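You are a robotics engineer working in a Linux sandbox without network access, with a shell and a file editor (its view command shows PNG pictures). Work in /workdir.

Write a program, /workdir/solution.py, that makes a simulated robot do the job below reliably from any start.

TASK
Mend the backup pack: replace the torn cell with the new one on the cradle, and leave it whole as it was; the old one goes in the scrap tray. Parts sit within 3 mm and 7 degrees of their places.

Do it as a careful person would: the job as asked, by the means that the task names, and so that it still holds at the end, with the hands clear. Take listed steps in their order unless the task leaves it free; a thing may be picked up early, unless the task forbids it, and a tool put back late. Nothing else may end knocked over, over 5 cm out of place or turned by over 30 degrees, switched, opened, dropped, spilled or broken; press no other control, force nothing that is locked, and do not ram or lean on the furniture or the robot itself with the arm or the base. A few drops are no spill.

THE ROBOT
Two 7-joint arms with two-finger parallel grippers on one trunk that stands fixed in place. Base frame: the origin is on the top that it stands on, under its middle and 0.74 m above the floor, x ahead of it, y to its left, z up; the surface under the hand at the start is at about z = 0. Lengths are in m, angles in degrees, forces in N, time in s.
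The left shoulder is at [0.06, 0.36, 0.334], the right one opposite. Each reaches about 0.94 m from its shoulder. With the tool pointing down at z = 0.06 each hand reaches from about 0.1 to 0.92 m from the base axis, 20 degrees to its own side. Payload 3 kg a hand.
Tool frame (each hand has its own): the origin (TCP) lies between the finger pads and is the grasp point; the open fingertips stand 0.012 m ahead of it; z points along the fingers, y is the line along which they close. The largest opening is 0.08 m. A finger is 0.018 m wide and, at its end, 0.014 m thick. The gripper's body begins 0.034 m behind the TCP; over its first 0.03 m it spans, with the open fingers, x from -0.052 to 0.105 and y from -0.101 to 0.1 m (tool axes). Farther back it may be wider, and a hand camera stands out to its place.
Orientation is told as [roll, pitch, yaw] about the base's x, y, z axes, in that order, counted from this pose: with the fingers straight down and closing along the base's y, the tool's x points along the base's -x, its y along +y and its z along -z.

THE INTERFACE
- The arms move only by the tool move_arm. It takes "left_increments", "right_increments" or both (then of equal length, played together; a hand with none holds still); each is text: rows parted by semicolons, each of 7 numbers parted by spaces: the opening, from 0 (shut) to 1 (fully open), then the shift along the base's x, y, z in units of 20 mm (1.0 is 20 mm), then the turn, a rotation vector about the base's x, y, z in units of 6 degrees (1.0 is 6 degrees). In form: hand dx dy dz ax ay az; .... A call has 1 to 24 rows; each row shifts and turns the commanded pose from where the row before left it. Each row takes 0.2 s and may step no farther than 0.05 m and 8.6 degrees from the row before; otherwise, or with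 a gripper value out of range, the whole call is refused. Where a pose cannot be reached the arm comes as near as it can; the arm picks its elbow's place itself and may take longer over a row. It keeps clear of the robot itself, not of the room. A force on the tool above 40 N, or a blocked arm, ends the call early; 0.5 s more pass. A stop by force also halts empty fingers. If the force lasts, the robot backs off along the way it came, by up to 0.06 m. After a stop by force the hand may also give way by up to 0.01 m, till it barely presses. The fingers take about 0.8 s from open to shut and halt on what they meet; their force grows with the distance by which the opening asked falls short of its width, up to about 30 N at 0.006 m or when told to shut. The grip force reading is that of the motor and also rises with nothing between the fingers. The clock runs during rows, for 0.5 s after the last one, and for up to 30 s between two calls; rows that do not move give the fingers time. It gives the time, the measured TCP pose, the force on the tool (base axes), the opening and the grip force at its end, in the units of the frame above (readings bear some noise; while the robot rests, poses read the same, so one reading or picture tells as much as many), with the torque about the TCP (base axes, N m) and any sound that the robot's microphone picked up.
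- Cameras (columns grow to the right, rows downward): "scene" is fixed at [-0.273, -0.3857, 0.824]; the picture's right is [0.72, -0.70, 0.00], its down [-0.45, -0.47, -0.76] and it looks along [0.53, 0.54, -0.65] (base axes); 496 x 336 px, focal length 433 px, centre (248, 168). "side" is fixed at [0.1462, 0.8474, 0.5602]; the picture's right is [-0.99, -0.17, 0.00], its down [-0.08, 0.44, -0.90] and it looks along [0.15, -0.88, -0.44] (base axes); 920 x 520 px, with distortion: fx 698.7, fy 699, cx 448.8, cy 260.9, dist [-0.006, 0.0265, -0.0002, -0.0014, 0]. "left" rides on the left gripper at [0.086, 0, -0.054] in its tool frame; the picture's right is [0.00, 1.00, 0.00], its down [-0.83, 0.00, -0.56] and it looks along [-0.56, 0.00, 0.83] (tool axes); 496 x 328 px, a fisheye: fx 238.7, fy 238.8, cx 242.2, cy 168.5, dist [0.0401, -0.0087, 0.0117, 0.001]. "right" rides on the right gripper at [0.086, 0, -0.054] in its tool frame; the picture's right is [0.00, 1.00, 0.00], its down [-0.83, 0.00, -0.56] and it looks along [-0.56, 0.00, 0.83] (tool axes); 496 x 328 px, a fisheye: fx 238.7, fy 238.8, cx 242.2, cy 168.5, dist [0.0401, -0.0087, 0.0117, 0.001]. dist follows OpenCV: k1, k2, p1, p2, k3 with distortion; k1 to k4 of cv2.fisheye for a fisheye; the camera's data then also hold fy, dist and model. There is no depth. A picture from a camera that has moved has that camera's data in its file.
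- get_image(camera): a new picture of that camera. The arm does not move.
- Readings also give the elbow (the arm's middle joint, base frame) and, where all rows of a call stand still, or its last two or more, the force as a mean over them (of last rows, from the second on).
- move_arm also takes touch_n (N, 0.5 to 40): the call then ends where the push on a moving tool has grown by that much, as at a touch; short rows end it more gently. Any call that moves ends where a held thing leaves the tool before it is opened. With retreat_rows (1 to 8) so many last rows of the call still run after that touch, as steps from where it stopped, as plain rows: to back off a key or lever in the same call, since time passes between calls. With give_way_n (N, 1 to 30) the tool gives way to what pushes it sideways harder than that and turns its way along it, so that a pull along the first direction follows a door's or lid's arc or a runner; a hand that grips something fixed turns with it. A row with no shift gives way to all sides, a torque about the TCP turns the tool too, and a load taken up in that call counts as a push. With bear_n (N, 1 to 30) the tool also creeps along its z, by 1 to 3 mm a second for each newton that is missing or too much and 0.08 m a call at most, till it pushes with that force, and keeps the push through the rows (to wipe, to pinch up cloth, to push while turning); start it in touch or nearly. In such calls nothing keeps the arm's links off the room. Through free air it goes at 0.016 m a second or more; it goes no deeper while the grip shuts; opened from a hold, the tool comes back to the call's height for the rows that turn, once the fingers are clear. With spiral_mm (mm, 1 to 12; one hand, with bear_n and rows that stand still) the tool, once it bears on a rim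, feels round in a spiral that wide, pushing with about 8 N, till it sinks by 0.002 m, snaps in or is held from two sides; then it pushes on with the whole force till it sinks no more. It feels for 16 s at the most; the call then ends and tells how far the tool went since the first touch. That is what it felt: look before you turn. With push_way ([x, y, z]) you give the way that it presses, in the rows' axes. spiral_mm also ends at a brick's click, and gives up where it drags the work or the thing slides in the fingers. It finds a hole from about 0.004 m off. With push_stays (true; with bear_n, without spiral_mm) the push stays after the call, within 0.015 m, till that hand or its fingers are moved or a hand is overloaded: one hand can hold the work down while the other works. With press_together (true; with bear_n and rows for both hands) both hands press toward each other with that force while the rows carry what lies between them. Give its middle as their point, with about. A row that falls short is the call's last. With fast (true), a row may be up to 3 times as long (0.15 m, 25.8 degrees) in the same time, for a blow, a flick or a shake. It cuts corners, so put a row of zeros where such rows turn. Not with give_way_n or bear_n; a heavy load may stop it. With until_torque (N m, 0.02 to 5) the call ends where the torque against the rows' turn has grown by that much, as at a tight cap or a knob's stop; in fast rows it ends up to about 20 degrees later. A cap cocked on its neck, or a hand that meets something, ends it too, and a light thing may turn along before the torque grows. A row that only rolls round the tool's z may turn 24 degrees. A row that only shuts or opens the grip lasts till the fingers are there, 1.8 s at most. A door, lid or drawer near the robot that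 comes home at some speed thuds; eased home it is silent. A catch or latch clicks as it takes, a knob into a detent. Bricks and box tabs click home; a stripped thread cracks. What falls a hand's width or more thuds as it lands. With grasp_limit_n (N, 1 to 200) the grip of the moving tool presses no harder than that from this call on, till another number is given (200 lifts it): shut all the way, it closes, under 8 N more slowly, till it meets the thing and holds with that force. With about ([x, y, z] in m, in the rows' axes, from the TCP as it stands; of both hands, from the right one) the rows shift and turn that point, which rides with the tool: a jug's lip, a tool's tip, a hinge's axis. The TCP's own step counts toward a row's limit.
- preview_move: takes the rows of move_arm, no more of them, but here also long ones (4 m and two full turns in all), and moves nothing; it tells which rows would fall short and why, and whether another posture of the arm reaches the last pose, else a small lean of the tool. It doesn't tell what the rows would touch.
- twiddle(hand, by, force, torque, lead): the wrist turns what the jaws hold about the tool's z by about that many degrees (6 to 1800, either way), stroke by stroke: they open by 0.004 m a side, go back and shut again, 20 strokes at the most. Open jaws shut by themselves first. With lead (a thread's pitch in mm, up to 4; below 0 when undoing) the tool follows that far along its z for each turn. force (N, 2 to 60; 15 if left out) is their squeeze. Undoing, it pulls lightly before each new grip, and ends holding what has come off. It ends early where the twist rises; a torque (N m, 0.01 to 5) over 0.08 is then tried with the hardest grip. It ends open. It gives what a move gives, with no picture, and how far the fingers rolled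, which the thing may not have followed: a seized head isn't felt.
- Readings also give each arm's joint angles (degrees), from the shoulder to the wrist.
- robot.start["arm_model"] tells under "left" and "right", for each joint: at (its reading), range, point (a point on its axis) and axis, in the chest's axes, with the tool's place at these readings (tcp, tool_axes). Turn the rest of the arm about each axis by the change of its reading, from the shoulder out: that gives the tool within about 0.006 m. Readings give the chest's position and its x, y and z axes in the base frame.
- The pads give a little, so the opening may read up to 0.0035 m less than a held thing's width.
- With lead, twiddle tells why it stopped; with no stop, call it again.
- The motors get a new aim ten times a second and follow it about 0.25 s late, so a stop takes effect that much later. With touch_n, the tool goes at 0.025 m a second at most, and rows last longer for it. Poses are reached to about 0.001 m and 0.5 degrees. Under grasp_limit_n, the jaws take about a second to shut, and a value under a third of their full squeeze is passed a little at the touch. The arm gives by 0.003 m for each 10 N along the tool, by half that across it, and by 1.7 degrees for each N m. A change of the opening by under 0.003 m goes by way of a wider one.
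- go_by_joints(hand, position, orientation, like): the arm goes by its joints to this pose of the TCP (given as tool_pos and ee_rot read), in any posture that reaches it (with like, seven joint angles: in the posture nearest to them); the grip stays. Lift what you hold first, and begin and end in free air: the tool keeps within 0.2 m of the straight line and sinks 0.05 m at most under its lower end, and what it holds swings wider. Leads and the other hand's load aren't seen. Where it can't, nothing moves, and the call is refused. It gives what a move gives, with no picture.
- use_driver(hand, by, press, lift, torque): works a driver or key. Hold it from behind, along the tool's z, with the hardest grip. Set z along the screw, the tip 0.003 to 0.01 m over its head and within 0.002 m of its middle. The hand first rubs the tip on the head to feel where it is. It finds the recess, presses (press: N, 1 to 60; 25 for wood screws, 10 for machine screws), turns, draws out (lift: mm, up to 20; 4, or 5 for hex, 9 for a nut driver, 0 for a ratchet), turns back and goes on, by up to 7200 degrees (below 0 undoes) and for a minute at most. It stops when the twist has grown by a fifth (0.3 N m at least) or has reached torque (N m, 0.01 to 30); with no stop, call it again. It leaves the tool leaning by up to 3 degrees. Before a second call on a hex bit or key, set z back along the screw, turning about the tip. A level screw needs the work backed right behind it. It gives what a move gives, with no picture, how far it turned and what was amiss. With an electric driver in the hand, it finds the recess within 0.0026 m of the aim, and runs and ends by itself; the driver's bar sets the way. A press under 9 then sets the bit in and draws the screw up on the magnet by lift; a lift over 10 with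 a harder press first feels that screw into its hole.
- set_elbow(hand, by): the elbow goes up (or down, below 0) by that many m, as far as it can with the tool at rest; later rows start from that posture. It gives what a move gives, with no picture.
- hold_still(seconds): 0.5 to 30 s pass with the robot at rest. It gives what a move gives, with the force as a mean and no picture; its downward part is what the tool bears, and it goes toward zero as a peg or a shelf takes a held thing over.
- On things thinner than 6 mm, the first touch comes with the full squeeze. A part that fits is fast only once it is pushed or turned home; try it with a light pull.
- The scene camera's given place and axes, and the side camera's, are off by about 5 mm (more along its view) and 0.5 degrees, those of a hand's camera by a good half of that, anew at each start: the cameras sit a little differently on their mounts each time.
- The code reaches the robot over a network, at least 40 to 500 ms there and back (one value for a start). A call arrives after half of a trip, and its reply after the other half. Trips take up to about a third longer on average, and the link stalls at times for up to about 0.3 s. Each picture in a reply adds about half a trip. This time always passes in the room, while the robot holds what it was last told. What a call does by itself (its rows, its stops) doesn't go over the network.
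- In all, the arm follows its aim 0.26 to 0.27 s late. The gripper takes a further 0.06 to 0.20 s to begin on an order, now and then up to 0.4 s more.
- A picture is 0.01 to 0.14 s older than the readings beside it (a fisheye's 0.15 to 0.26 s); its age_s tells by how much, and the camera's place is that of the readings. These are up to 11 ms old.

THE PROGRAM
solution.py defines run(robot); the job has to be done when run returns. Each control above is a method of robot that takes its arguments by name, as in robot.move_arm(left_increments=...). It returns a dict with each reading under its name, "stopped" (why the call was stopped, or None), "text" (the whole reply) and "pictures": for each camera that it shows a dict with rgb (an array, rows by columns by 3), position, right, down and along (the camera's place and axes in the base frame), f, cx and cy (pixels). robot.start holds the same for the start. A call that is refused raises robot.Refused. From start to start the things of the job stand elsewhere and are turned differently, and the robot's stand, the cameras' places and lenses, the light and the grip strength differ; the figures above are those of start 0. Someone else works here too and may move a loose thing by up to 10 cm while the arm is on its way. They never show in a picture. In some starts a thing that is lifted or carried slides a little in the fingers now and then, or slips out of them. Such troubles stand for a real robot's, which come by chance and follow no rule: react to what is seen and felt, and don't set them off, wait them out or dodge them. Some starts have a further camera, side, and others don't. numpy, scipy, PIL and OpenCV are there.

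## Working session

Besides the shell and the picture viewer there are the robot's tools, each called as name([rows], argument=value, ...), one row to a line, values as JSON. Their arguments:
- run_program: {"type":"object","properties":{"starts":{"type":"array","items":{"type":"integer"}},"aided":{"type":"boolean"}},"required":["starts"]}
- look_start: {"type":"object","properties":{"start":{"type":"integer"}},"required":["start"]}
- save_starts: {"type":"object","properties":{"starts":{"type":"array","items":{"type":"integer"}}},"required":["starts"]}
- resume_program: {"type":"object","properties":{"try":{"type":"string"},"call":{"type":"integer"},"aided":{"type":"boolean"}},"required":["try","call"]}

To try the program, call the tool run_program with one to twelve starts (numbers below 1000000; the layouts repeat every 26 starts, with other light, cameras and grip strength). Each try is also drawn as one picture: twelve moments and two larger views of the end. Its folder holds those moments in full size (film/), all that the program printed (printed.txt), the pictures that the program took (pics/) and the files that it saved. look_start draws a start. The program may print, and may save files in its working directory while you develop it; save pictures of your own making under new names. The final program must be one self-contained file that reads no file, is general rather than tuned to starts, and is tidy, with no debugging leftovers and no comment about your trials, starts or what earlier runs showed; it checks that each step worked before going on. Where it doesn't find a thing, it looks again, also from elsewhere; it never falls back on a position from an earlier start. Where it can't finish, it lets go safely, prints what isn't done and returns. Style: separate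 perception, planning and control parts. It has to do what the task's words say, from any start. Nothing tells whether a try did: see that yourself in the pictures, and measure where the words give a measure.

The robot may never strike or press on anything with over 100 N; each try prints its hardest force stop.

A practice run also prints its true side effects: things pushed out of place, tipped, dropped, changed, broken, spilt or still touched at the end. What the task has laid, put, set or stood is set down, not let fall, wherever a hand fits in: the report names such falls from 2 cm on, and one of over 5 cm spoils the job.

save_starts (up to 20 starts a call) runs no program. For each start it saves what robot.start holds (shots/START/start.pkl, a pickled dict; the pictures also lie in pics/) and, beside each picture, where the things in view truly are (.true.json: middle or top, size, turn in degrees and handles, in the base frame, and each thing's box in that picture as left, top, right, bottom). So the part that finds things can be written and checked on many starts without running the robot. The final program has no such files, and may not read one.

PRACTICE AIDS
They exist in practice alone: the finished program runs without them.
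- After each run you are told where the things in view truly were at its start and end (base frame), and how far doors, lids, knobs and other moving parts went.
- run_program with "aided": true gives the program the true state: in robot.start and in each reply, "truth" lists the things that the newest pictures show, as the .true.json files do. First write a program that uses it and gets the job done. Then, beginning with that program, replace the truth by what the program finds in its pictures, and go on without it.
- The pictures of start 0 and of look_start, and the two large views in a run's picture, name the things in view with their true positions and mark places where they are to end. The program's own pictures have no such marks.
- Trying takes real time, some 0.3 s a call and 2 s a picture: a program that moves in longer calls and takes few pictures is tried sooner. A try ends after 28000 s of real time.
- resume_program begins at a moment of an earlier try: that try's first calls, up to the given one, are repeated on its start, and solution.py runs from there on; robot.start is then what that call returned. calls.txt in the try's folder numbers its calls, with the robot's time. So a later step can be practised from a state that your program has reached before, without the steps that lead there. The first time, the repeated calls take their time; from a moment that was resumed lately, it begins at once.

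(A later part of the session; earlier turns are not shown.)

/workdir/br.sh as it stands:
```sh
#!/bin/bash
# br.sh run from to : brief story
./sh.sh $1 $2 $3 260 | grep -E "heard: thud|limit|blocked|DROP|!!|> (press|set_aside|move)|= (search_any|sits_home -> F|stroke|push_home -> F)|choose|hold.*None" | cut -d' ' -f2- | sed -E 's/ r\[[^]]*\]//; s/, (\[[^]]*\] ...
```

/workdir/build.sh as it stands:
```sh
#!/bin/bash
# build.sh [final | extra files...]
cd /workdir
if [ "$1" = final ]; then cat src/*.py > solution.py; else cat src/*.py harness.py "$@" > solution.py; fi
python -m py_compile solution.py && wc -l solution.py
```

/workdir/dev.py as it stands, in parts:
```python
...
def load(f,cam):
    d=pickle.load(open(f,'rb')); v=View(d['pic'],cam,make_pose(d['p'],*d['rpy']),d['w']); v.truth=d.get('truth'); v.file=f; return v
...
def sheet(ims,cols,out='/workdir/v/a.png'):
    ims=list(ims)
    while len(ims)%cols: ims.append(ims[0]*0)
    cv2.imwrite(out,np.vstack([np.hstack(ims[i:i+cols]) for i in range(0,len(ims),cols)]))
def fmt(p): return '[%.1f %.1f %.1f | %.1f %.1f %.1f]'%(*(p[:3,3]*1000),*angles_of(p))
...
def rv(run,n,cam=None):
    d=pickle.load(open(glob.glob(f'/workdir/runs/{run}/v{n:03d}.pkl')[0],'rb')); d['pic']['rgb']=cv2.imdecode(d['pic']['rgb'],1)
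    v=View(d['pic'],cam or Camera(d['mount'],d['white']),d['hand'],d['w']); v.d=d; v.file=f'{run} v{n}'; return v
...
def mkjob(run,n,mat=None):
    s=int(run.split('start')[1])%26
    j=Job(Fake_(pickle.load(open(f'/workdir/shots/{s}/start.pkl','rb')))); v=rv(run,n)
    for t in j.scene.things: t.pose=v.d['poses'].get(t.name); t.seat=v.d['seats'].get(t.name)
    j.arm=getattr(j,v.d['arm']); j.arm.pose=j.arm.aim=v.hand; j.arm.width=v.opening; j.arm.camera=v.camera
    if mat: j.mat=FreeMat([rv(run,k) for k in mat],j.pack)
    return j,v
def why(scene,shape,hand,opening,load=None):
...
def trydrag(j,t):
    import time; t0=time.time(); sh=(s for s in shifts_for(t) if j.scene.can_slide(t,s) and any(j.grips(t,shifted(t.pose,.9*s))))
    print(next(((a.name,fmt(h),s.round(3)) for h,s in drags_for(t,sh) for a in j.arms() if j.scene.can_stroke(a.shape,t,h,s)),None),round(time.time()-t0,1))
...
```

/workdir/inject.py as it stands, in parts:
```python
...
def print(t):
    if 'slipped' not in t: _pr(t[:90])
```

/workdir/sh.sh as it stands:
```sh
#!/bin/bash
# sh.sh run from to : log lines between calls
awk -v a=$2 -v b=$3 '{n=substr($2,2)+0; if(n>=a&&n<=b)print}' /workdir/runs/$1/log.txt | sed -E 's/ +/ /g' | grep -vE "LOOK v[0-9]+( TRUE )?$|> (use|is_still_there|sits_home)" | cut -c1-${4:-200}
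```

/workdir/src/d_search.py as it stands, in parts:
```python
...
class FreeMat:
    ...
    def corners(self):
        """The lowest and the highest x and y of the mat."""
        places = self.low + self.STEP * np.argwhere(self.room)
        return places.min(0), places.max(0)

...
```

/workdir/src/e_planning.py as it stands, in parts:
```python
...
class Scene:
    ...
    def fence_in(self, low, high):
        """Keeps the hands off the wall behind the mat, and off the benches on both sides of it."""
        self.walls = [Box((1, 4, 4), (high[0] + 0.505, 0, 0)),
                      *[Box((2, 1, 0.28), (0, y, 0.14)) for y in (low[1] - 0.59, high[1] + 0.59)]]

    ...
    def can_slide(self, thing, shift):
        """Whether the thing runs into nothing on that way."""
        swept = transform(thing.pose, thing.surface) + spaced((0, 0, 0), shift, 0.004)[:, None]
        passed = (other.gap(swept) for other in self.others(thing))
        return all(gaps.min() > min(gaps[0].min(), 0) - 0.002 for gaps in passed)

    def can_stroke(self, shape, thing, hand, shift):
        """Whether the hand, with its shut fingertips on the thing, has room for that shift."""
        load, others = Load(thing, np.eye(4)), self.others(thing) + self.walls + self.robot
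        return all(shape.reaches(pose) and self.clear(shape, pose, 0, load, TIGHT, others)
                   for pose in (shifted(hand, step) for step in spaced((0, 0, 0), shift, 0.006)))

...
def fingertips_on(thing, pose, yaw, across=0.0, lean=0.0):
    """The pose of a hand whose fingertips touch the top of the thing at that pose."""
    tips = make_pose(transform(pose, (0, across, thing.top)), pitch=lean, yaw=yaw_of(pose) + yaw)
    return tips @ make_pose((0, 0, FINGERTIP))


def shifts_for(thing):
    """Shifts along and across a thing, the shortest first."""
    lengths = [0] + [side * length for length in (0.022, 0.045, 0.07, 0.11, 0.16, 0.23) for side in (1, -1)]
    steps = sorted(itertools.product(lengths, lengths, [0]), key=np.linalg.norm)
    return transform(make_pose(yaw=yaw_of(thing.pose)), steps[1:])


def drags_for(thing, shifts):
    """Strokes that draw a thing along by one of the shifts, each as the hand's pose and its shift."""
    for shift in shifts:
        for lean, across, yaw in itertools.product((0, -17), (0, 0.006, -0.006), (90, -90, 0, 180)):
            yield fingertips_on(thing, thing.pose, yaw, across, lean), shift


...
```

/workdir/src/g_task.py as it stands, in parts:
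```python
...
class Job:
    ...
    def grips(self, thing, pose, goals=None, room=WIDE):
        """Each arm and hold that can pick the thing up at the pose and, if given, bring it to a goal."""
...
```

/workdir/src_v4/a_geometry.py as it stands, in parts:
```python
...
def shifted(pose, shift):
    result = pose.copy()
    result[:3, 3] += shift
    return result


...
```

resume_program(try="030_start241", call=236, aided=true)

```text
start 241: the program ran to its end; ended at 519 s after 131 calls; force stops 0; side effects: none; picture: runs/032_start241/film.png
truly, at the start (base frame, m): cell middle [0.17, 0.187, 0.017], turned -67.0 degrees; pack lid middle [0.348, 0.07, 0.049], turned -90.0 degrees; scrap top [0.303, -0.15, 0.004], turned -90.0 degrees; pack leaflet middle [0.568, 0.107, 0.133], turned -99.0 degrees; scrap tray middle [0.303, -0.15, 0.013], turned -90.0 degrees
truly, at the end (base frame, m): cell middle [0.348, 0.118, 0.017], turned -90.0 degrees; cell middle [0.348, 0.086, 0.017], turned -90.0 degrees; cell middle [0.17, 0.187, 0.017], turned -67.0 degrees; cell middle [0.348, 0.022, 0.017], turned -90.0 degrees; cell clip middle [0.178, 0.037, 0.006], turned -90.0 degrees; cell clip middle [0.454, 0.068, 0.006], turned -96.0 degrees; protection board middle [0.234, 0.04, 0.009], turned -90.0 degrees; pack lid middle [0.356, 0.3, 0.035], turned -90.0 degrees; torn cell middle [0.348, 0.054, 0.017], turned -90.0 degrees; scrap top [0.303, -0.15, 0.004], turned -90.0 degrees; pack leaflet middle [0.568, 0.107, 0.133], turned -99.0 degrees; scrap tray middle [0.303, -0.15, 0.013], turned -90.0 degrees; cradle middle [0.17, 0.188, 0.008], turned -67.0 degrees
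Trying again: no hand gets at the far clip.
Trying again: no hand gets at the far clip.
Trying again: no hand gets at the far clip.
Trying again: no hand gets at the far clip.
Trying again: no hand gets at the far clip.
Trying again: no hand gets at the far clip.
Trying again: no hand gets at the far clip.
Trying again: no hand gets at the far clip.
Trying again: no hand gets at the far clip.
Trying again: no hand gets at the far clip.
Trying again: no hand gets at the far clip.
Trying again: no hand gets at the far clip.
gave up take off the far clip no hand gets at the far clip
```

```bash
cd /workdir && ./sh.sh 032_start241 11 13 150 | grep -vE " \. r|= search\(" | head -12; python - <<'E'
from dev import *
j,v=mkjob('030_start241',40,mat=[0,1,5,6]); j.scene.fence_in(*j.mat.corners())
t=j.clips[1]; t.pose=rv('032_start241',3).d['poses']['far clip']; print(fmt(t.pose))
trydrag(j,t)
for s in shifts_for(t):
    if s[1]<-.15 and s[0]<0: print(s.round(3), j.scene.can_slide(t,s), any(j.grips(t,shifted(t.pose,.9*s))), [j.scene.can_stroke(j.right.shape,t,fingertips_on(t,t.pose,-90,ac,-17),s) for ac in (0,.006)])
hand=fingertips_on(t,t.pose,-90,.006,-17)
for k in np.linspace(0,1,12): print(why(j.scene,j.right.shape,shifted(hand,np.array([-.025,-.229,0])*k),0),why(j.scene,j.right.shape,shifted(hand,np.array([-.047,-.226,0])*k),0))
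E
```

```text
 322.6 #11 fit (v0,v1,v2) far clip n=16 [456.5 69.2 9.2|-0.0 0.9 83.7] share 0.71 like 1.00
 322.6 #11 = search_anyhow((v0,v1,v2), far clip, [370.4 70.4 13.3|0.0 0.0 89.8], (near clip)) -> [456.5 69.2 9.2|-0.0 0.9 83.7]
 322.6 #11 > pick_up(far clip, .)
 322.6 #11 = choose_grip() -> None
 322.6 #11 > stroke(far clip, <generator object drags_for at 0x7f163c144b80>)
 322.6 #11 = stroke -> False
 322.6 #11 = draw_out(far clip) -> False cpu 4.6
 322.6 #11 = choose_grip() -> None
 322.6 #11 !! Mishap in pick_up: no hand gets at the far clip
 330.4 #12 > find_again(far clip)
[454.0 67.6 13.3 | 0.0 0.0 84.0]
None 3.9
[-0.017 -0.159  0.   ] True False [False, False]
[-0.039 -0.157  0.   ] True True [False, False]
[-0.062 -0.154  0.   ] False True [False, False]
[-0.086 -0.152  0.   ] False True [False, False]
[-0.024 -0.229  0.   ] True True [False, False]
[-0.046 -0.226  0.   ] True True [False, False]
[-0.002 -0.231  0.   ] False True [False, False]
[-0.069 -0.224  0.   ] True True [False, False]
[-0.094 -0.221  0.   ] False False [False, False]
[-0.134 -0.217  0.   ] False False [False, False]
[-0.183 -0.212  0.   ] False True [False, False]
[-0.253 -0.205  0.   ] False True [False, False]
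['far clip-tips[63] 0'] ['far clip-tips[63] 0']
['far clip-tips[6] 0'] ['far clip-tips[6] 2']
['far clip-tips[9] 0'] ['far clip-tips[12] 3']
['far clip-tips[9] 1', 'pack-hand[532] -3'] ['far clip-tips[15] 3', 'pack-hand[532] -4']
['far clip-tips[63] 1', 'pack-hand[558] -3'] ['far clip-tips[69] 3', 'pack-hand[558] -2']
['pack-hand[529] -2'] ['pack-hand[549] -2']
[] []
[] []
[] []
[] []
[] []
[] []
```

```bash
cd /workdir && sed -i 's/itertools.product((0, -17), (0, 0.006/itertools.product((0, -7, -14), (0, 0.006/' src/e_planning.py && python - <<'E'
from dev import *
j,v=mkjob('030_start241',40,mat=[0,1,5,6]); j.scene.fence_in(*j.mat.corners())
t=j.clips[1]; t.pose=rv('032_start241',3).d['poses']['far clip']; print(fmt(t.pose))
trydrag(j,t)
for lean in (-5,-7,-9,-11,-14):
  hand=fingertips_on(t,t.pose,-90,.006,lean)
  print(lean,[[x for k in np.linspace(0,1,40) for x in why(j.scene,j.right.shape,shifted(hand,np.array(s)*k),0) if 'far' not in x][::3] for s in ([-.047,-.226,0],)])
E
```

```text
[454.0 67.6 13.3 | 0.0 0.0 84.0]
('right', '[446.6 68.4 23.1 | 0.0 -7.0 -6.0]', array([-0.039, -0.157,  0.   ])) 3.1
-5 [['leaflet-hand[500] 0', 'leaflet-hand[500] 1', 'leaflet-hand[500] 2', 'leaflet-hand[500] 2', 'leaflet-hand[500] 3', 'leaflet-hand[500] 4']]
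-7 [['leaflet-hand[500] 3', 'leaflet-hand[500] 3']]
-9 [[]]
-11 [['pack-hand[532] 4', 'pack-hand[523] 1', 'pack-hand[537] 2', 'pack-hand[539] 2']]
-14 [['pack-hand[552] 2', 'pack-hand[545] -1', 'pack-hand[537] -3', 'pack-hand[539] -1']]
```

```bash
cd /workdir && ./build.sh resume.py
```

```text
1841 solution.py
```

resume_program(try="030_start241", call=236, aided=true)

```text
start 241: the program ran to its end; ended at 407 s after 65 calls; force stops 0; side effects: none; picture: runs/033_start241/film.png
truly, at the start (base frame, m): cell middle [0.17, 0.187, 0.017], turned -67.0 degrees; pack lid middle [0.348, 0.07, 0.049], turned -90.0 degrees; scrap top [0.303, -0.15, 0.004], turned -90.0 degrees; pack leaflet middle [0.568, 0.107, 0.133], turned -99.0 degrees; scrap tray middle [0.303, -0.15, 0.013], turned -90.0 degrees
truly, at the end (base frame, m): cell middle [0.348, 0.118, 0.017], turned -90.0 degrees; cell middle [0.348, 0.086, 0.017], turned -90.0 degrees; cell middle [0.17, 0.187, 0.017], turned -67.0 degrees; cell middle [0.348, 0.022, 0.017], turned -90.0 degrees; cell clip middle [0.178, 0.037, 0.006], turned -90.0 degrees; cell clip middle [0.4, -0.177, 0.006], turned -90.0 degrees; protection board middle [0.234, 0.04, 0.009], turned -90.0 degrees; pack lid middle [0.356, 0.3, 0.035], turned -90.0 degrees; torn cell middle [0.348, 0.054, 0.017], turned -90.0 degrees; scrap top [0.303, -0.15, 0.004], turned -90.0 degrees; scrap tray middle [0.303, -0.15, 0.013], turned -90.0 degrees; module cell middle [0.303, -0.388, 0.037], turned 51.0 degrees; module cell middle [0.263, -0.388, 0.037], turned -90.0 degrees; module cell middle [0.303, -0.426, 0.037], turned -43.0 degrees; thumb nut middle [0.483, -0.39, 0.007], turned -90.0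 degrees; lower holder middle [0.408, -0.425, 0.043], turned -90.0 degrees
Trying again: no hand gets at the far clip.
done take off the far clip
```

```bash
cd /workdir && python mkresume.py 030_start237 28 2 2; ./build.sh resume.py
```

```text
call 157 right ['take off the board']
1841 solution.py
```

resume_program(try="030_start237", call=157, aided=true)

```text
start 237: the program ran to its end; ended at 369 s after 92 calls; force stops 0; side effects: none; picture: runs/034_start237/film.png
truly, at the start (base frame, m): cell middle [0.334, 0.198, 0.017], turned -71.0 degrees; pack lid middle [0.298, -0.03, 0.049], turned -90.0 degrees; scrap top [0.253, -0.25, 0.004], turned -90.0 degrees; pack leaflet middle [0.49, -0.119, 0.133], turned -90.0 degrees; thumb nut middle [0.433, -0.49, 0.007], turned -90.0 degrees; cradle middle [0.334, 0.198, 0.008], turned -71.0 degrees; scrap tray middle [0.253, -0.25, 0.013], turned -90.0 degrees
truly, at the end (base frame, m): cell middle [0.298, 0.018, 0.017], turned -90.0 degrees; cell middle [0.298, -0.014, 0.017], turned -90.0 degrees; cell middle [0.334, 0.198, 0.017], turned -71.0 degrees; cell middle [0.298, -0.078, 0.017], turned -90.0 degrees; cell clip middle [0.276, -0.03, 0.032], turned -90.0 degrees; cell clip middle [0.32, -0.03, 0.032], turned -90.0 degrees; protection board middle [0.444, 0.219, 0.009], turned -90.0 degrees; pack lid middle [0.16, 0.119, 0.035], turned -90.0 degrees; torn cell middle [0.298, -0.046, 0.017], turned -90.0 degrees; scrap top [0.253, -0.25, 0.004], turned -90.0 degrees; cradle middle [0.334, 0.198, 0.008], turned -71.0 degrees; pack leaflet middle [0.493, -0.119, 0.133], turned -90.0 degrees
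done take off the board
```

```bash
cd /workdir && grep -nE "sits_home|find_torn_slot|LOOK" runs/030_start240/log.txt | grep -B1 -E "sits_home -> True|find_torn_slot" | head -6 | cut -c1-170; grep -E "search_anyhow.*torn cell|nowhere|DROP torn" runs/030_start239/log.txt | sed -E 's/ +/ /g; s/, \([a-z0-9 ,]*\)\)//' | grep -v "new cell, " | cut -c1-150; ./br.sh 030_start240 0 3000 | grep -A22 "move(new"
```

```text
353: 349.7 #262 LOOK v45 TRUE 
354: 349.7 #262 = find_torn_slot((v43,v44,v45), torn cell, ([297.5 -28.0 17.0|0.0 0.0 179.6],[297.7 4.0 17.0|0.0 0.0 179.6],[297.9 36.0 17.0|0.0 0.0 179.6],[298.1 68.0 17
--
767: 808.9 #592    LOOK v92 TRUE cell [0.297, 0.004, 0.017] y90.0 t90
769: 808.9 #592   = sits_home -> True
--
 395.0 #292 ** DROP torn cell from [293.7 -18.0 74.5|0.1 1.6 -0.3]
 406.2 #305 = search_anyhow((v50,v51,v52), torn cell, [293.6 -17.9 9.1|0.0 0.0 -0.3] -> [285.5 5.1 23.3|0.0 13.9 -30.8] cpu 7.1
 463.6 #335 = search_anyhow((v53,v54,v55), torn cell, [246.9 28.2 23.3|0.0 13.9 -30.8] -> None cpu 7.1
 478.2 #345 = search_anyhow((v56,v57,v58), torn cell, [246.9 28.2 23.3|0.0 13.9 -30.8] -> None cpu 6.1
 491.6 #352 = search_anyhow((v59,v60), torn cell, None -> None cpu 4.2
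 498.9 #356 = search_anyhow((v61), torn cell, None -> None cpu 3.1
 508.9 #362 = search_anyhow((v62,v63), torn cell, None -> None cpu 3.8
 508.9 #362 !! Mishap in find_again: the torn cell is nowhere to be seen
 523.5 #374 = search_anyhow((v64,v65,v66), torn cell, [246.9 28.2 23.3|0.0 13.9 -30.8] -> None cpu 6.7
 537.1 #384 = search_anyhow((v67,v68,v69), torn cell, [246.9 28.2 23.3|0.0 13.9 -30.8] -> [285.6 5.6 23.6|0.0 12.8 -30.3] cpu 5.4
 569.0 #404 = search_anyhow((v70,v71,v72), torn cell, [246.7 28.3 23.6|0.0 12.8 -30.3] -> None cpu 6.2
 583.0 #415 = search_anyhow((v73,v74,v75), torn cell, [246.7 28.3 23.6|0.0 12.8 -30.3] -> [285.6 5.3 23.0|-0.0 12.5 -31.3] cpu 5.5
 617.3 #438 = search_anyhow((v76,v77,v78), torn cell, [247.2 28.7 23.0|-0.0 12.5 -31.3] -> [283.9 5.9 23.6|0.0 13.2 -32.2] cpu 5.9
408.5 #303 > move(new cell, ., .)
429.8 #313 G(hold[0 0 -8|0 0 -90],0.079)
447.6 #326 > set_aside(new cell, .)
450.9 #331 ** DROP new cell from [117.9 171.5 81.5|0 -0.9 14.5]
453.5 #333 !! park: the new cell slipped out of the fingers
465.8 #345 S(v54,v55,v56), new cell -> [120.1 133 8.4|0 -0.2 36.7]
465.8 #345 GNone
488.9 #357 = stroke -> True
498.8 #367 S(v57,v58,v59), new cell -> [127.2 125 9.2|-0 1.1 35.8]
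498.8 #367 GNone
524.6 #379 = stroke -> True
536.3 #389 S(v60,v61,v62), new cell -> [110.8 112.6 10|-0 2 36.1]
536.3 #390 G(hold[0 0 -8|0 0 -180],0.032)
557.2 #402 !! pick_up: the fingers met something on their way to the new cell
573.2 #415 S(v64,v65,v66), new cell -> [110.9 112.8 8.8|0 0.7 36]
573.2 #415 GNone
604.4 #431 = stroke -> True
618.1 #443 S(v67,v68,v69), new cell -> [118.3 103 8|-0 -0.3 36.2]
618.1 #443 GNone
645.7 #456 = stroke -> True
658.3 #467 S(v70,v71,v72), new cell -> [143.2 109.1 8.4|0 1.1 36.8]
658.3 #467 GNone
681.4 #480 = stroke -> True
```

```bash
cd /workdir && python - <<'E'
from dev import *
ims=[]
for run,n in (('030_start240',44),('030_start240',92),('030_start240',63),('030_start240',64)):
    v=rv(run,n); ims.append(np.ascontiguousarray(np.clip((v.raw[::-1,::-1,::-1]/255)**.75*255,0,255).astype(np.uint8)))
sheet(ims,2)
E
./sh.sh 030_start240 390 403 150 | grep -vE "= search\("
```

```text
 536.3 #390 = choose_grip() -> (hold[0.0 0.0 -8.0|0.0 0.0 -180.0],0.032)
 543.5 #392 . r n24 p[126.5, 99.4, 127.2] r[0.0, 7.3, 160.2] F[-0.5, -1.8, -0.8] w79.8 s12 
 545.8 #393 . r n9 p[109.3, 112.0, 127.8] r[-0.2, 0.0, -143.8] F[0.2, -0.4, -0.8] w79.8 s4 
 547.1 #394 . r n1 p[111.4, 112.6, 127.7] r[-0.2, -0.1, -143.9] F[0.0, -0.2, -0.9] w79.8 s-0 
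 548.8 #395 . r n3 p[109.4, 113.2, 66.7] r[-0.2, 0.0, -143.8] F[0.6, 0.1, -1.2] w79.8 s7 
 548.8 #396 LOOK v63 TRUE cell [0.111, 0.113, 0.009] y126.0 t90
 548.8 #396 fit (v63) new cell n=2 [111.1 113.1 9.1|0.0 0.0 36.4] share 0.74 like 1.00
 548.8 #396 = is_still_there -> True
 550.5 #397 . r n3 p[109.4, 113.2, 66.7] r[-0.2, 0.0, -143.8] F[0.5, -0.2, 0.1] w31.5 s7 
 551.7 #398 . r n3 p[110.4, 114.2, 39.0] r[0.2, -0.2, -143.8] F[-0.8, -0.4, 0.1] w31.5 s10 
 552.6 #399 . r n1 p[111.5, 113.2, 39.4] r[0.2, -0.2, -143.8] F[-0.4, -0.1, -0.9] w31.5 s9 
 554.4 #400 . r n7 T p[113.5, 112.1, 24.3] r[0.3, -0.1, -143.8] F[-0.1, 0.2, 0.4] w31.5 s12 ** stopped in row 6 (right hand): TOUCH
 555.9 #401 . r n5 T p[113.4, 112.0, 24.3] r[0.3, -0.2, -143.8] F[0.5, -0.3, 1.6] w31.5 s13 ** stopped in row 4 (right hand): TOUCH
 557.2 #402 . r n5 T p[113.3, 112.2, 24.3] r[0.3, -0.2, -143.8] F[0.6, -0.3, 1.5] w31.5 s13 ** stopped in row 4 (right hand): TOUCH
 557.2 #402 !! Mishap in pick_up: the fingers met something on their way to the new cell
 559.8 #403 . r n10 p[114.1, 111.6, 130.4] r[0.1, -0.1, -143.8] F[0.1, -0.6, 0.3] w31.5 s5 
 559.8 #403 > find_again(new cell)
```

View /workdir/v/a.png

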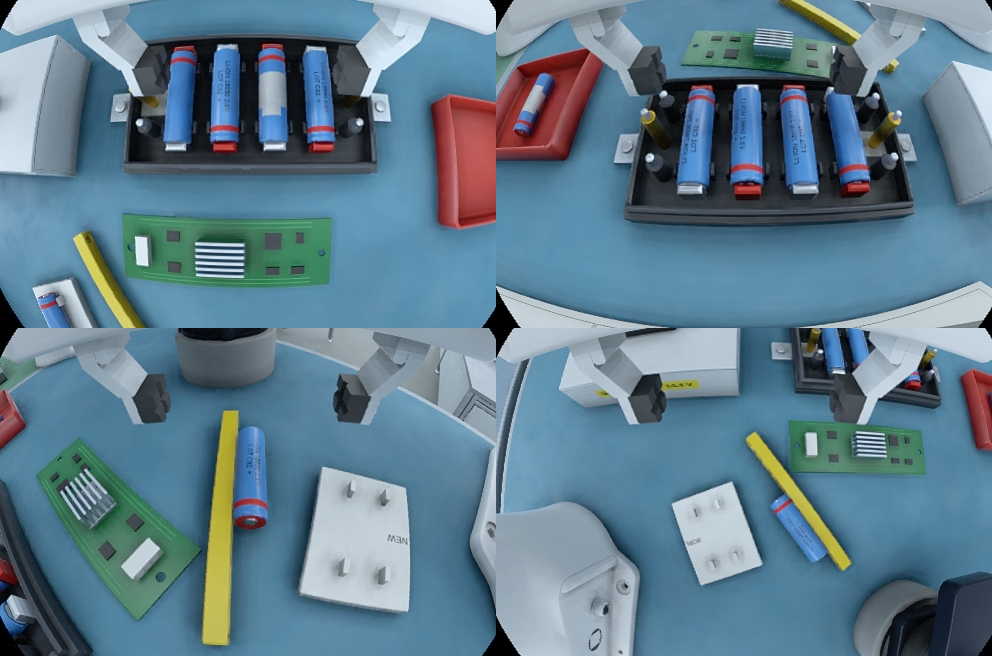

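```bash
cd /workdir && for d in runs/02[678]_* runs/015_* runs/030_*; do awk -v d=$(basename $d) '/> is_still_there/{t=$0} /is_still_there -> False/{sub(/.*is_still_there/,"",t); printf "%s%s ", d, t}' $d/log.txt; done; echo; ./build.sh final; awk 'length>120{print FILENAME": "FNR": "length}' src/*.py; grep -nE "start |trial|run [0-9]|debug|open\(|truth" solution.py; python t11.py 026_start20{0,1,2,3} 2>&1 | tail -8 | cut -c1-200
```

```text
026_start201(board) 026_start202(lid) 026_start208(far clip) 026_start211(lid) 027_start213(board) 027_start214(new cell) 027_start217(new cell) 028_start224(new cell) 028_start227(board) 028_start234(lid) 015_start56(board) 030_start239(new cell) 030_start240(far clip) 030_start240(board) 
1749 solution.py
112:    return start + shares[:, None] * (end - start)
223:        return np.linalg.norm(points - self.start - share[:, None] * self.span, axis=-1) - self.radius
tart200 -345 392 490 r(295 260 90) r(190 20 90) r(370 -180 90) r(430 -200 90) torn:l new:None any:r0,-22,0(220 140 -0) 6.4s
tart201 -335 387 470 r(355 180 90) r(190 180 120) r(145 40 60) r(520 220 90) torn:l new:r 6.9s
tart202 -340 387 465 r(100 140 121) r(370 -140 91) r(295 300 91) r(430 -160 91) torn:r0,10,0 new:r 3.7s
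tart203 -350 387 470 r(355 200 90) r(235 -40 90) r(190 140 120) r(520 220 90) torn:l new:r 7.0s
```

run_program(starts=[244,245,246,247,248,249,250,251,252,253,254,255], aided=false)

```text
start 244: the program ran to its end; ended at 547 s after 407 calls; force stops 1, the hardest at 40 N; side effects: none; picture: runs/035_start244/film.png
truly, at the start (base frame, m): cell middle [0.311, 0.22, 0.017], turned -110.0 degrees; pack lid middle [0.348, -0.03, 0.049], turned -90.0 degrees; scrap top [0.303, -0.25, 0.004], turned -90.0 degrees; pack leaflet middle [0.547, -0.04, 0.133], turned -92.0 degrees; scrap tray middle [0.303, -0.25, 0.013], turned -90.0 degrees; thumb nut middle [0.483, -0.49, 0.007], turned -90.0 degrees; module cell middle [0.303, -0.488, 0.037], turned 51.0 degrees; lower holder middle [0.408, -0.525, 0.043], turned -90.0 degrees; module cell middle [0.263, -0.488, 0.037], turned -90.0 degrees; module cell middle [0.303, -0.526, 0.037], turned -43.0 degrees; thumb nut middle [0.483, -0.555, 0.007], turned -90.0 degrees; cradle middle [0.311, 0.221, 0.008], turned -110.0 degrees; module cell middle [0.263, -0.526, 0.037], turned 4.0 degrees
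truly, at the end (base frame, m): cell middle [0.348, 0.018, 0.017], turned -90.0 degrees; cell middle [0.348, -0.014, 0.017], turned -90.0 degrees; cell middle [0.347, -0.046, 0.017], turned -89.0 degrees; cell middle [0.348, -0.078, 0.017], turned -90.0 degrees; cell clip middle [0.326, -0.03, 0.032], turned -90.0 degrees; pack lid middle [0.348, -0.03, 0.049], turned -90.0 degrees; torn cell middle [0.301, -0.253, 0.013], turned -89.0 degrees; scrap top [0.303, -0.25, 0.004], turned -90.0 degrees; pack leaflet middle [0.547, -0.04, 0.133], turned -92.0 degrees; scrap tray middle [0.303, -0.25, 0.013], turned -90.0 degrees; cradle middle [0.311, 0.221, 0.008], turned -110.0 degrees
The new cell is in, the pack is closed and the torn cell lies in the scrap tray.

start 245: the program ran to its end; ended at 647 s after 409 calls; force stops 0; side effects: none; picture: runs/035_start245/film.png
truly, at the start (base frame, m): cell middle [0.135, 0.129, 0.017], turned -88.0 degrees; pack lid middle [0.248, 0.02, 0.049], turned -90.0 degrees; scrap top [0.203, -0.2, 0.004], turned -90.0 degrees; pack leaflet middle [0.468, 0.106, 0.133], turned -99.0 degrees; thumb nut middle [0.383, -0.44, 0.007], turned -90.0 degrees; scrap tray middle [0.203, -0.2, 0.013], turned -90.0 degrees; thumb nut middle [0.383, -0.505, 0.007], turned -90.0 degrees; lower holder middle [0.308, -0.475, 0.043], turned -90.0 degrees
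truly, at the end (base frame, m): cell middle [0.248, 0.068, 0.017], turned -90.0 degrees; cell middle [0.249, 0.036, 0.017], turned -90.0 degrees; cell middle [0.247, 0.004, 0.017], turned -90.0 degrees; cell middle [0.249, -0.028, 0.017], turned -90.0 degrees; cell clip middle [0.226, 0.02, 0.032], turned -90.0 degrees; cell clip middle [0.27, 0.02, 0.032], turned -90.0 degrees; protection board middle [0.248, 0.02, 0.05], turned -90.0 degrees; pack lid middle [0.248, 0.02, 0.049], turned -90.0 degrees; torn cell middle [0.2, -0.201, 0.013], turned -91.0 degrees; scrap top [0.203, -0.2, 0.004], turned -90.0 degrees; pack leaflet middle [0.468, 0.106, 0.133], turned -99.0 degrees; cradle middle [0.135, 0.13, 0.008], turned -88.0 degrees; scrap tray middle [0.203, -0.2, 0.013], turned -90.0 degrees
The new cell is in, the pack is closed and the torn cell lies in the scrap tray.

start 246: the program ran to its end; ended at 632 s after 404 calls; force stops 0; side effects: none; picture: runs/035_start246/film.png
truly, at the start (base frame, m): cell middle [0.32, 0.207, 0.017], turned -80.0 degrees; pack lid middle [0.348, -0.03, 0.049], turned -90.0 degrees; scrap top [0.303, -0.25, 0.004], turned -90.0 degrees; pack leaflet middle [0.623, -0.092, 0.133], turned -92.0 degrees; scrap tray middle [0.303, -0.25, 0.013], turned -90.0 degrees; thumb nut middle [0.483, -0.49, 0.007], turned -90.0 degrees; module cell middle [0.303, -0.488, 0.037], turned 51.0 degrees; lower holder middle [0.408, -0.525, 0.043], turned -90.0 degrees; thumb nut middle [0.483, -0.555, 0.007], turned -90.0 degrees
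truly, at the end (base frame, m): cell middle [0.348, 0.018, 0.017], turned -90.0 degrees; cell middle [0.349, -0.015, 0.017], turned -90.0 degrees; cell middle [0.347, -0.047, 0.017], turned -90.0 degrees; cell middle [0.348, -0.077, 0.017], turned -90.0 degrees; cell clip middle [0.326, -0.03, 0.032], turned -90.0 degrees; cell clip middle [0.37, -0.03, 0.032], turned -90.0 degrees; protection board middle [0.348, -0.03, 0.05], turned -90.0 degrees; pack lid middle [0.348, -0.03, 0.049], turned -90.0 degrees; torn cell middle [0.302, -0.25, 0.013], turned -90.0 degrees; scrap top [0.303, -0.25, 0.004], turned -90.0 degrees; pack leaflet middle [0.623, -0.092, 0.133], turned -92.0 degrees; scrap tray middle [0.303, -0.25, 0.013], turned -90.0 degrees; cradle middle [0.32, 0.208, 0.008], turned -80.0 degrees
The new cell is in, the pack is closed and the torn cell lies in the scrap tray.

start 247: the program ran to its end; ended at 581 s after 429 calls; force stops 0; side effects: none; picture: runs/035_start247/film.png
truly, at the start (base frame, m): cell middle [0.216, 0.172, 0.017], turned -82.0 degrees; pack lid middle [0.348, -0.03, 0.049], turned -90.0 degrees; scrap top [0.303, -0.25, 0.004], turned -90.0 degrees; pack leaflet middle [0.615, 0.073, 0.133], turned -91.0 degrees; scrap tray middle [0.303, -0.25, 0.013], turned -90.0 degrees; thumb nut middle [0.483, -0.49, 0.007], turned -90.0 degrees; module cell middle [0.303, -0.488, 0.037], turned 51.0 degrees; lower holder middle [0.408, -0.525, 0.043], turned -90.0 degrees
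truly, at the end (base frame, m): cell middle [0.348, 0.018, 0.017], turned -90.0 degrees; cell middle [0.348, -0.015, 0.017], turned -90.0 degrees; cell middle [0.347, -0.047, 0.017], turned -90.0 degrees; cell middle [0.348, -0.078, 0.017], turned -90.0 degrees; cell clip middle [0.326, -0.03, 0.032], turned -90.0 degrees; protection board middle [0.348, -0.03, 0.05], turned -90.0 degrees; pack lid middle [0.348, -0.03, 0.049], turned -90.0 degrees; torn cell middle [0.304, -0.25, 0.013], turned -90.0 degrees; scrap top [0.303, -0.25, 0.004], turned -90.0 degrees; pack leaflet middle [0.615, 0.073, 0.133], turned -91.0 degrees; scrap tray middle [0.303, -0.25, 0.013], turned -90.0 degrees; cradle middle [0.216, 0.173, 0.008], turned -82.0 degrees
Trying again: the torn cell slipped out of the fingers.
The new cell is in, the pack is closed and the torn cell lies in the scrap tray.

start 248: the program ran to its end; ended at 585 s after 401 calls; force stops 0; side effects: none; picture: runs/035_start248/film.png
truly, at the start (base frame, m): cell middle [0.279, 0.281, 0.017], turned -106.0 degrees; pack lid middle [0.298, 0.02, 0.049], turned -90.0 degrees; scrap top [0.253, -0.2, 0.004], turned -90.0 degrees; pack leaflet middle [0.512, -0.047, 0.133], turned -77.0 degrees; thumb nut middle [0.433, -0.44, 0.007], turned -90.0 degrees; scrap tray middle [0.253, -0.2, 0.013], turned -90.0 degrees; thumb nut middle [0.433, -0.505, 0.007], turned -90.0 degrees; cradle middle [0.28, 0.282, 0.008], turned -106.0 degrees; lower holder middle [0.358, -0.475, 0.043], turned -90.0 degrees
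truly, at the end (base frame, m): cell middle [0.298, 0.068, 0.017], turned -90.0 degrees; cell middle [0.299, 0.037, 0.017], turned -90.0 degrees; cell middle [0.297, 0.003, 0.017], turned -90.0 degrees; cell middle [0.299, -0.027, 0.017], turned -90.0 degrees; cell clip middle [0.276, 0.02, 0.032], turned -90.0 degrees; cell clip middle [0.32, 0.02, 0.032], turned -90.0 degrees; protection board middle [0.298, 0.02, 0.05], turned -90.0 degrees; pack lid middle [0.298, 0.02, 0.049], turned -90.0 degrees; torn cell middle [0.254, -0.201, 0.013], turned -90.0 degrees; scrap top [0.253, -0.2, 0.004], turned -90.0 degrees; pack leaflet middle [0.512, -0.047, 0.133], turned -77.0 degrees; scrap tray middle [0.253, -0.2, 0.013], turned -90.0 degrees; cradle middle [0.28, 0.282, 0.008], turned -106.0 degrees
The new cell is in, the pack is closed and the torn cell lies in the scrap tray.

start 249: the program ran to its end; ended at 715 s after 421 calls; force stops 0; side effects: none; picture: runs/035_start249/film.png
truly, at the start (base frame, m): cell middle [0.376, 0.222, 0.017], turned -63.0 degrees; pack lid middle [0.348, -0.03, 0.049], turned -90.0 degrees; scrap top [0.303, -0.25, 0.004], turned -90.0 degrees; pack leaflet middle [0.536, -0.141, 0.133], turned -89.0 degrees; cradle middle [0.376, 0.223, 0.008], turned -63.0 degrees; thumb nut middle [0.483, -0.49, 0.007], turned -90.0 degrees
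truly, at the end (base frame, m): cell middle [0.348, 0.018, 0.017], turned -90.0 degrees; cell middle [0.349, -0.013, 0.017], turned -90.0 degrees; cell middle [0.347, -0.047, 0.017], turned -90.0 degrees; cell middle [0.348, -0.078, 0.017], turned -89.0 degrees; cell clip middle [0.326, -0.03, 0.032], turned -90.0 degrees; protection board middle [0.348, -0.03, 0.05], turned -90.0 degrees; pack lid middle [0.348, -0.03, 0.049], turned -90.0 degrees; torn cell middle [0.302, -0.252, 0.013], turned -90.0 degrees; scrap top [0.303, -0.25, 0.004], turned -90.0 degrees; pack leaflet middle [0.536, -0.141, 0.133], turned -89.0 degrees; scrap tray middle [0.303, -0.25, 0.013], turned -90.0 degrees; cradle middle [0.376, 0.223, 0.008], turned -63.0 degrees
Trying again: the board slipped out of the fingers.
The new cell is in, the pack is closed and the torn cell lies in the scrap tray.

start 250: the program ran to its end; ended at 537 s after 404 calls; force stops 0; side effects: none; picture: runs/035_start250/film.png
truly, at the start (base frame, m): cell middle [0.173, 0.21, 0.017], turned -78.0 degrees; pack lid middle [0.348, 0.02, 0.049], turned -90.0 degrees; scrap top [0.303, -0.2, 0.004], turned -90.0 degrees; pack leaflet middle [0.536, -0.056, 0.133], turned -90.0 degrees; scrap tray middle [0.303, -0.2, 0.013], turned -90.0 degrees; thumb nut middle [0.483, -0.44, 0.007], turned -90.0 degrees; lower holder middle [0.408, -0.475, 0.043], turned -90.0 degrees; thumb nut middle [0.483, -0.505, 0.007], turned -90.0 degrees; module cell middle [0.303, -0.438, 0.037], turned 51.0 degrees
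truly, at the end (base frame, m): cell middle [0.348, 0.004, 0.017], turned -90.0 degrees; pack lid middle [0.348, 0.02, 0.049], turned -90.0 degrees; torn cell middle [0.315, -0.201, 0.013], turned -75.0 degrees; scrap top [0.303, -0.2, 0.004], turned -90.0 degrees; pack leaflet middle [0.536, -0.056, 0.133], turned -90.0 degrees; scrap tray middle [0.303, -0.2, 0.013], turned -90.0 degrees; cradle middle [0.172, 0.21, 0.008], turned -78.0 degrees
The new cell is in, the pack is closed and the torn cell lies in the scrap tray.

start 251: the program ran to its end; ended at 776 s after 452 calls; force stops 0; side effects: none; picture: runs/035_start251/film.png
truly, at the start (base frame, m): cell middle [0.095, 0.12, 0.017], turned -112.0 degrees; pack lid middle [0.248, -0.03, 0.049], turned -90.0 degrees; scrap top [0.203, -0.25, 0.004], turned -90.0 degrees; pack leaflet middle [0.438, 0.058, 0.133], turned -94.0 degrees; thumb nut middle [0.383, -0.49, 0.007], turned -90.0 degrees; thumb nut middle [0.383, -0.555, 0.007], turned -90.0 degrees; lower holder middle [0.308, -0.525, 0.043], turned -90.0 degrees; module cell middle [0.203, -0.488, 0.037], turned 51.0 degrees; scrap tray middle [0.203, -0.25, 0.013], turned -90.0 degrees; module cell middle [0.203, -0.526, 0.037], turned -43.0 degrees; module cell middle [0.203, -0.564, 0.037], turned 145.0 degrees
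truly, at the end (base frame, m): cell middle [0.248, -0.046, 0.017], turned -90.0 degrees; cell clip middle [0.27, -0.03, 0.032], turned -90.0 degrees; protection board middle [0.248, -0.03, 0.05], turned -90.0 degrees; pack lid middle [0.248, -0.03, 0.049], turned -90.0 degrees; torn cell middle [0.203, -0.25, 0.013], turned 165.0 degrees; scrap top [0.203, -0.25, 0.004], turned -90.0 degrees; pack leaflet middle [0.438, 0.058, 0.133], turned -94.0 degrees; cradle middle [0.095, 0.121, 0.008], turned -112.0 degrees; scrap tray middle [0.203, -0.25, 0.013], turned -90.0 degrees
The new cell is in, the pack is closed and the torn cell lies in the scrap tray.

start 252: the program ran to its end; ended at 584 s after 434 calls; force stops 0; side effects: none; picture: runs/035_start252/film.png
truly, at the start (base frame, m): cell middle [0.105, 0.126, 0.017], turned -115.0 degrees; pack lid middle [0.298, 0.02, 0.049], turned -90.0 degrees; scrap top [0.253, -0.2, 0.004], turned -90.0 degrees; pack leaflet middle [0.531, 0.134, 0.133], turned -102.0 degrees; thumb nut middle [0.433, -0.44, 0.007], turned -90.0 degrees
truly, at the end (base frame, m): cell middle [0.298, 0.068, 0.017], turned -90.0 degrees; cell middle [0.299, 0.035, 0.017], turned -90.0 degrees; cell middle [0.297, 0.004, 0.017], turned -90.0 degrees; cell middle [0.298, -0.028, 0.017], turned -90.0 degrees; cell clip middle [0.276, 0.02, 0.032], turned -90.0 degrees; cell clip middle [0.32, 0.02, 0.032], turned -90.0 degrees; protection board middle [0.298, 0.02, 0.05], turned -90.0 degrees; pack lid middle [0.298, 0.02, 0.049], turned -90.0 degrees; torn cell middle [0.255, -0.2, 0.013], turned -90.0 degrees; scrap top [0.253, -0.2, 0.004], turned -90.0 degrees; pack leaflet middle [0.531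, 0.134, 0.133], turned -102.0 degrees; cradle middle [0.105, 0.127, 0.008], turned -115.0 degrees; scrap tray middle [0.253, -0.2, 0.013], turned -90.0 degrees
The new cell is in, the pack is closed and the torn cell lies in the scrap tray.

start 253: the program ran to its end; ended at 809 s after 527 calls; force stops 0; side effects: none; picture: runs/035_start253/film.png
truly, at the start (base frame, m): cell middle [0.108, 0.146, 0.017], turned -54.0 degrees; pack lid middle [0.248, -0.03, 0.049], turned -90.0 degrees; scrap top [0.203, -0.25, 0.004], turned -90.0 degrees; pack leaflet middle [0.446, -0.157, 0.133], turned -94.0 degrees; thumb nut middle [0.383, -0.49, 0.007], turned -90.0 degrees; scrap tray middle [0.203, -0.25, 0.013], turned -90.0 degrees
truly, at the end (base frame, m): cell middle [0.247, -0.046, 0.017], turned 90.0 degrees; pack lid middle [0.248, -0.03, 0.049], turned -90.0 degrees; torn cell middle [0.203, -0.249, 0.013], turned 165.0 degrees; scrap top [0.203, -0.25, 0.004], turned -90.0 degrees; pack leaflet middle [0.446, -0.157, 0.133], turned -94.0 degrees; scrap tray middle [0.203, -0.25, 0.013], turned -90.0 degrees; cradle middle [0.108, 0.146, 0.008], turned -54.0 degrees
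Trying again: the new cell slipped out of the fingers.
Trying again: the lid slipped out of the fingers.
The new cell is in, the pack is closed and the torn cell lies in the scrap tray.

start 254: the program ran to its end; ended at 535 s after 412 calls; force stops 1, the hardest at 40 N; side effects: none; picture: runs/035_start254/film.png
truly, at the start (base frame, m): cell middle [0.223, 0.236, 0.017], turned -88.0 degrees; pack lid middle [0.298, 0.07, 0.049], turned -90.0 degrees; scrap top [0.253, -0.15, 0.004], turned -90.0 degrees; pack leaflet middle [0.504, 0.166, 0.133], turned -84.0 degrees
truly, at the end (base frame, m): cell middle [0.297, 0.054, 0.017], turned -90.0 degrees; pack lid middle [0.298, 0.07, 0.049], turned -90.0 degrees; torn cell middle [0.268, -0.135, 0.013], turned -74.0 degrees; scrap top [0.253, -0.15, 0.004], turned -90.0 degrees; pack leaflet middle [0.504, 0.166, 0.133], turned -84.0 degrees; cradle middle [0.223, 0.237, 0.008], turned -88.0 degrees; scrap tray middle [0.253, -0.15, 0.013], turned -90.0 degrees
Trying again: the fingers didn't close on the near clip.
The new cell is in, the pack is closed and the torn cell lies in the scrap tray.

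start 255: the program ran to its end; ended at 729 s after 411 calls; force stops 0; side effects: none; picture: runs/035_start255/film.png
truly, at the start (base frame, m): cell middle [0.149, 0.069, 0.017], turned -62.0 degrees; pack lid middle [0.348, -0.03, 0.049], turned -90.0 degrees; scrap top [0.303, -0.25, 0.004], turned -90.0 degrees; pack leaflet middle [0.554, -0.128, 0.133], turned -91.0 degrees; scrap tray middle [0.303, -0.25, 0.013], turned -90.0 degrees; thumb nut middle [0.483, -0.49, 0.007], turned -90.0 degrees; module cell middle [0.303, -0.488, 0.037], turned 51.0 degrees; lower holder middle [0.408, -0.525, 0.043], turned -90.0 degrees; module cell middle [0.263, -0.488, 0.037], turned -90.0 degrees; module cell middle [0.303, -0.526, 0.037], turned -43.0 degrees; thumb nut middle [0.483, -0.555, 0.007], turned -90.0 degrees; module cell middle [0.263, -0.526, 0.037], turned 4.0 degrees; module cell middle [0.303, -0.564, 0.037], turned 145.0 degrees; cell caddy middle [0.283, -0.545, 0.01], turned -90.0 degrees; module cell middle [0.263, -0.564, 0.037], turned -168.0 degrees
truly, at the end (base frame, m): cell middle [0.348, 0.018, 0.017], turned -90.0 degrees; cell middle [0.348, -0.014, 0.017], turned -90.0 degrees; cell middle [0.349, -0.046, 0.017], turned -90.0 degrees; cell middle [0.348, -0.077, 0.017], turned -90.0 degrees; cell clip middle [0.37, -0.03, 0.032], turned -90.0 degrees; protection board middle [0.348, -0.03, 0.05], turned -90.0 degrees; pack lid middle [0.348, -0.03, 0.049], turned -90.0 degrees; torn cell middle [0.304, -0.251, 0.013], turned -90.0 degrees; scrap top [0.303, -0.25, 0.004], turned -90.0 degrees; pack leaflet middle [0.554, -0.128, 0.133], turned -91.0 degrees; scrap tray middle [0.303, -0.25, 0.013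], turned -90.0 degrees; cradle middle [0.149, 0.07, 0.008], turned -62.0 degrees
The new cell is in, the pack is closed and the torn cell lies in the scrap tray.
```

```bash
cd /workdir && ls runs/035_start244 runs/035_start244/pics | head -20 | tr '\n' ' '; head -3 runs/035_start244/calls.txt | cut -c1-250; for s in 244 254; do echo == $s; grep -n -iE "limit|40 N" runs/035_start$s/calls.txt | cut -c1-300; done
```

```text
runs/035_start244: calls.txt film film.png pics printed.txt solution.py  runs/035_start244/pics: 000_left.json 000_left.png 000_right.json 000_right.png 000_scene.json 000_scene.png 000_side.json 000_side.png 015_left.json 015_left.png 019_left.json 1 1.6 s move_arm
2 3.4 s move_arm
3 4.2 s move_arm
== 244
== 254
```

```bash
cd /workdir && cat > fp.py <<'E'
# fp.py RUN : list the program's pictures with camera places
import sys,glob,json,os,numpy as np
for f in sorted(glob.glob(f'runs/{sys.argv[1]}/pics/*.json'))[4:]:
    d=json.load(open(f)); print(os.path.basename(f)[:5],(np.array(d['position'])*1000).round().astype(int).tolist(),end='; ')
E
python fp.py 035_start253; echo; echo; python fp.py 035_start254; ./build.sh
```

```text
015_l [370, 59, 449]; 020_l [316, -149, 440]; 025_l [168, -29, 217]; 032_l [244, 57, 202]; 037_l [320, -24, 216]; 054_r [373, -59, 451]; 059_r [318, 148, 443]; 064_r [175, -34, 218]; 070_r [250, -120, 204]; 075_r [326, -41, 218]; 081_r [127, 191, 228]; 086_r [51, 147, 228]; 090_r [125, 100, 227]; 096_r [248, -117, 185]; 106_r [250, -117, 178]; 112_r [340, 94, 170]; 120_r [342, 95, 172]; 124_r [265, 15, 234]; 128_r [192, -31, 234]; 132_r [264, -74, 234]; 138_r [250, -116, 161]; 146_r [248, -117, 159]; 152_r [508, 132, 123]; 160_r [505, 133, 124]; 165_r [227, -118, 143]; 174_r [228, -114, 140]; 180_r [103, -37, 116]; 188_r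 [104, -37, 118]; 192_r [273, -117, 144]; 202_r [272, -115, 140]; 208_r [220, 103, 116]; 215_r [221, 104, 119]; 219_r [264, 16, 178]; 223_r [190, -32, 179]; 227_r [264, -75, 179]; 244_l [160, -48, 127]; 258_l [161, -46, 124]; 263_l [227, -164, 131]; 264_l [227, -164, 131]; 273_l [226, -165, 124]; 274_l [226, -165, 124]; 291_r [40, 97, 129]; 300_r [40, 95, 125]; 308_r [248, 23, 228]; 312_r [172, -21, 228]; 316_r [247, -67, 228]; 333_r [177, 42, 228]; 336_r [103, -5, 230]; 340_r [176, -43, 226]; 348_r [230, -35, 120]; 355_r [228, -35, 118]; 361_r [296, 236, 122]; 368_r [297, 234, 122]; 371_r [238, 322, 227]; 374_r [314, 277, 228]; 380_r [210, 328, 120]; 388_r [211, 327, 117]; 392_r [160, -46, 138]; 395_r [160, -47, 98]; 405_r [160, -47, 127]; 411_r [220, 106, 118]; 418_r [221, 105, 114]; 423_r [270, -118, 153]; 426_r [272, -117, 105]; 434_r [271, -116, 142]; 439_r [104, -36, 118]; 442_r [164, 85, 232]; 447_r [88, 41, 233]; 451_r [163, -5, 233]; 456_r [98, -35, 118]; 463_r [97, -33, 114]; 467_r [227, -118, 154]; 471_r [227, -115, 105]; 484_r [227, -117, 142]; 489_r [507, 130, 122]; 497_r [506, 135, 116]; 501_r [249, -115, 174]; 504_r [249, -116, 123]; 520_r [250, -114, 161]; 525_r [343, 92, 170]; 536_r [358, 224, 283]; 539_r [284, 179, 284]; 543_r [358, 135, 283]; 548_r [339, 91, 170]; 556_r [340, 92, 166]; 560_r [249, -115, 196]; 563_r [249, -115, 145]; 578_r [249, -115, 182]; 

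015_l [372, 61, 448]; 019_l [320, -148, 441]; 024_l [223, 66, 217]; 028_l [296, 153, 203]; 032_l [372, 71, 216]; 049_r [372, -58, 451]; 054_r [318, 150, 441]; 059_r [224, 72, 218]; 065_r [299, -15, 204]; 068_r [374, 64, 217]; 075_r [237, 281, 218]; 080_r [163, 235, 218]; 083_r [239, 191, 219]; 089_r [296, -15, 184]; 100_r [300, -18, 178]; 107_r [146, 64, 170]; 116_r [144, 66, 169]; 119_r [314, 116, 224]; 123_r [238, 71, 223]; 126_r [313, 26, 223]; 132_r [298, -15, 162]; 141_r [299, -16, 160]; 148_r [372, -225, 121]; 156_r [371, -224, 121]; 160_r [275, -16, 147]; 169_r [277, -16, 140]; 175_r [295, 211, 114]; 183_r [297, 214, 117]; 187_r [319, -15, 145]; 195_r [323, -18, 142]; 201_r [267, -64, 114]; 210_r [267, -65, 116]; 214_r [315, 115, 169]; 218_r [240, 69, 170]; 222_r [314, 25, 168]; 228_r [224, 53, 146]; 242_r [225, 56, 141]; 246_r [193, -161, 148]; 247_r [193, -161, 148]; 256_r [196, -156, 139]; 257_r [196, -156, 139]; 262_r [137, 233, 127]; 270_r [137, 234, 124]; 274_r [210, 56, 137]; 277_r [212, 53, 95]; 295_r [210, 53, 122]; 302_r [263, -62, 120]; 309_r [265, -61, 114]; 313_r [321, -15, 152]; 317_r [321, -17, 104]; 332_r [319, -15, 139]; 338_r [293, 217, 119]; 351_r [237, 304, 222]; 356_r [310, 256, 221]; 361_r [322, 170, 123]; 372_r [322, 168, 116]; 377_r [277, -16, 156]; 380_r [277, -15, 109]; 386_r [277, -14, 150]; 392_r [370, -225, 121]; 401_r [368, -227, 117]; 405_r [298, -16, 172]; 408_r [300, -17, 125]; 420_r [298, -15, 160]; 425_r [142, 66, 169]; 434_r [143, 67, 165]; 439_r [299, -15, 195]; 442_r [298, -14, 147]; 457_r [299, -15, 182]; 1827 solution.py
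```

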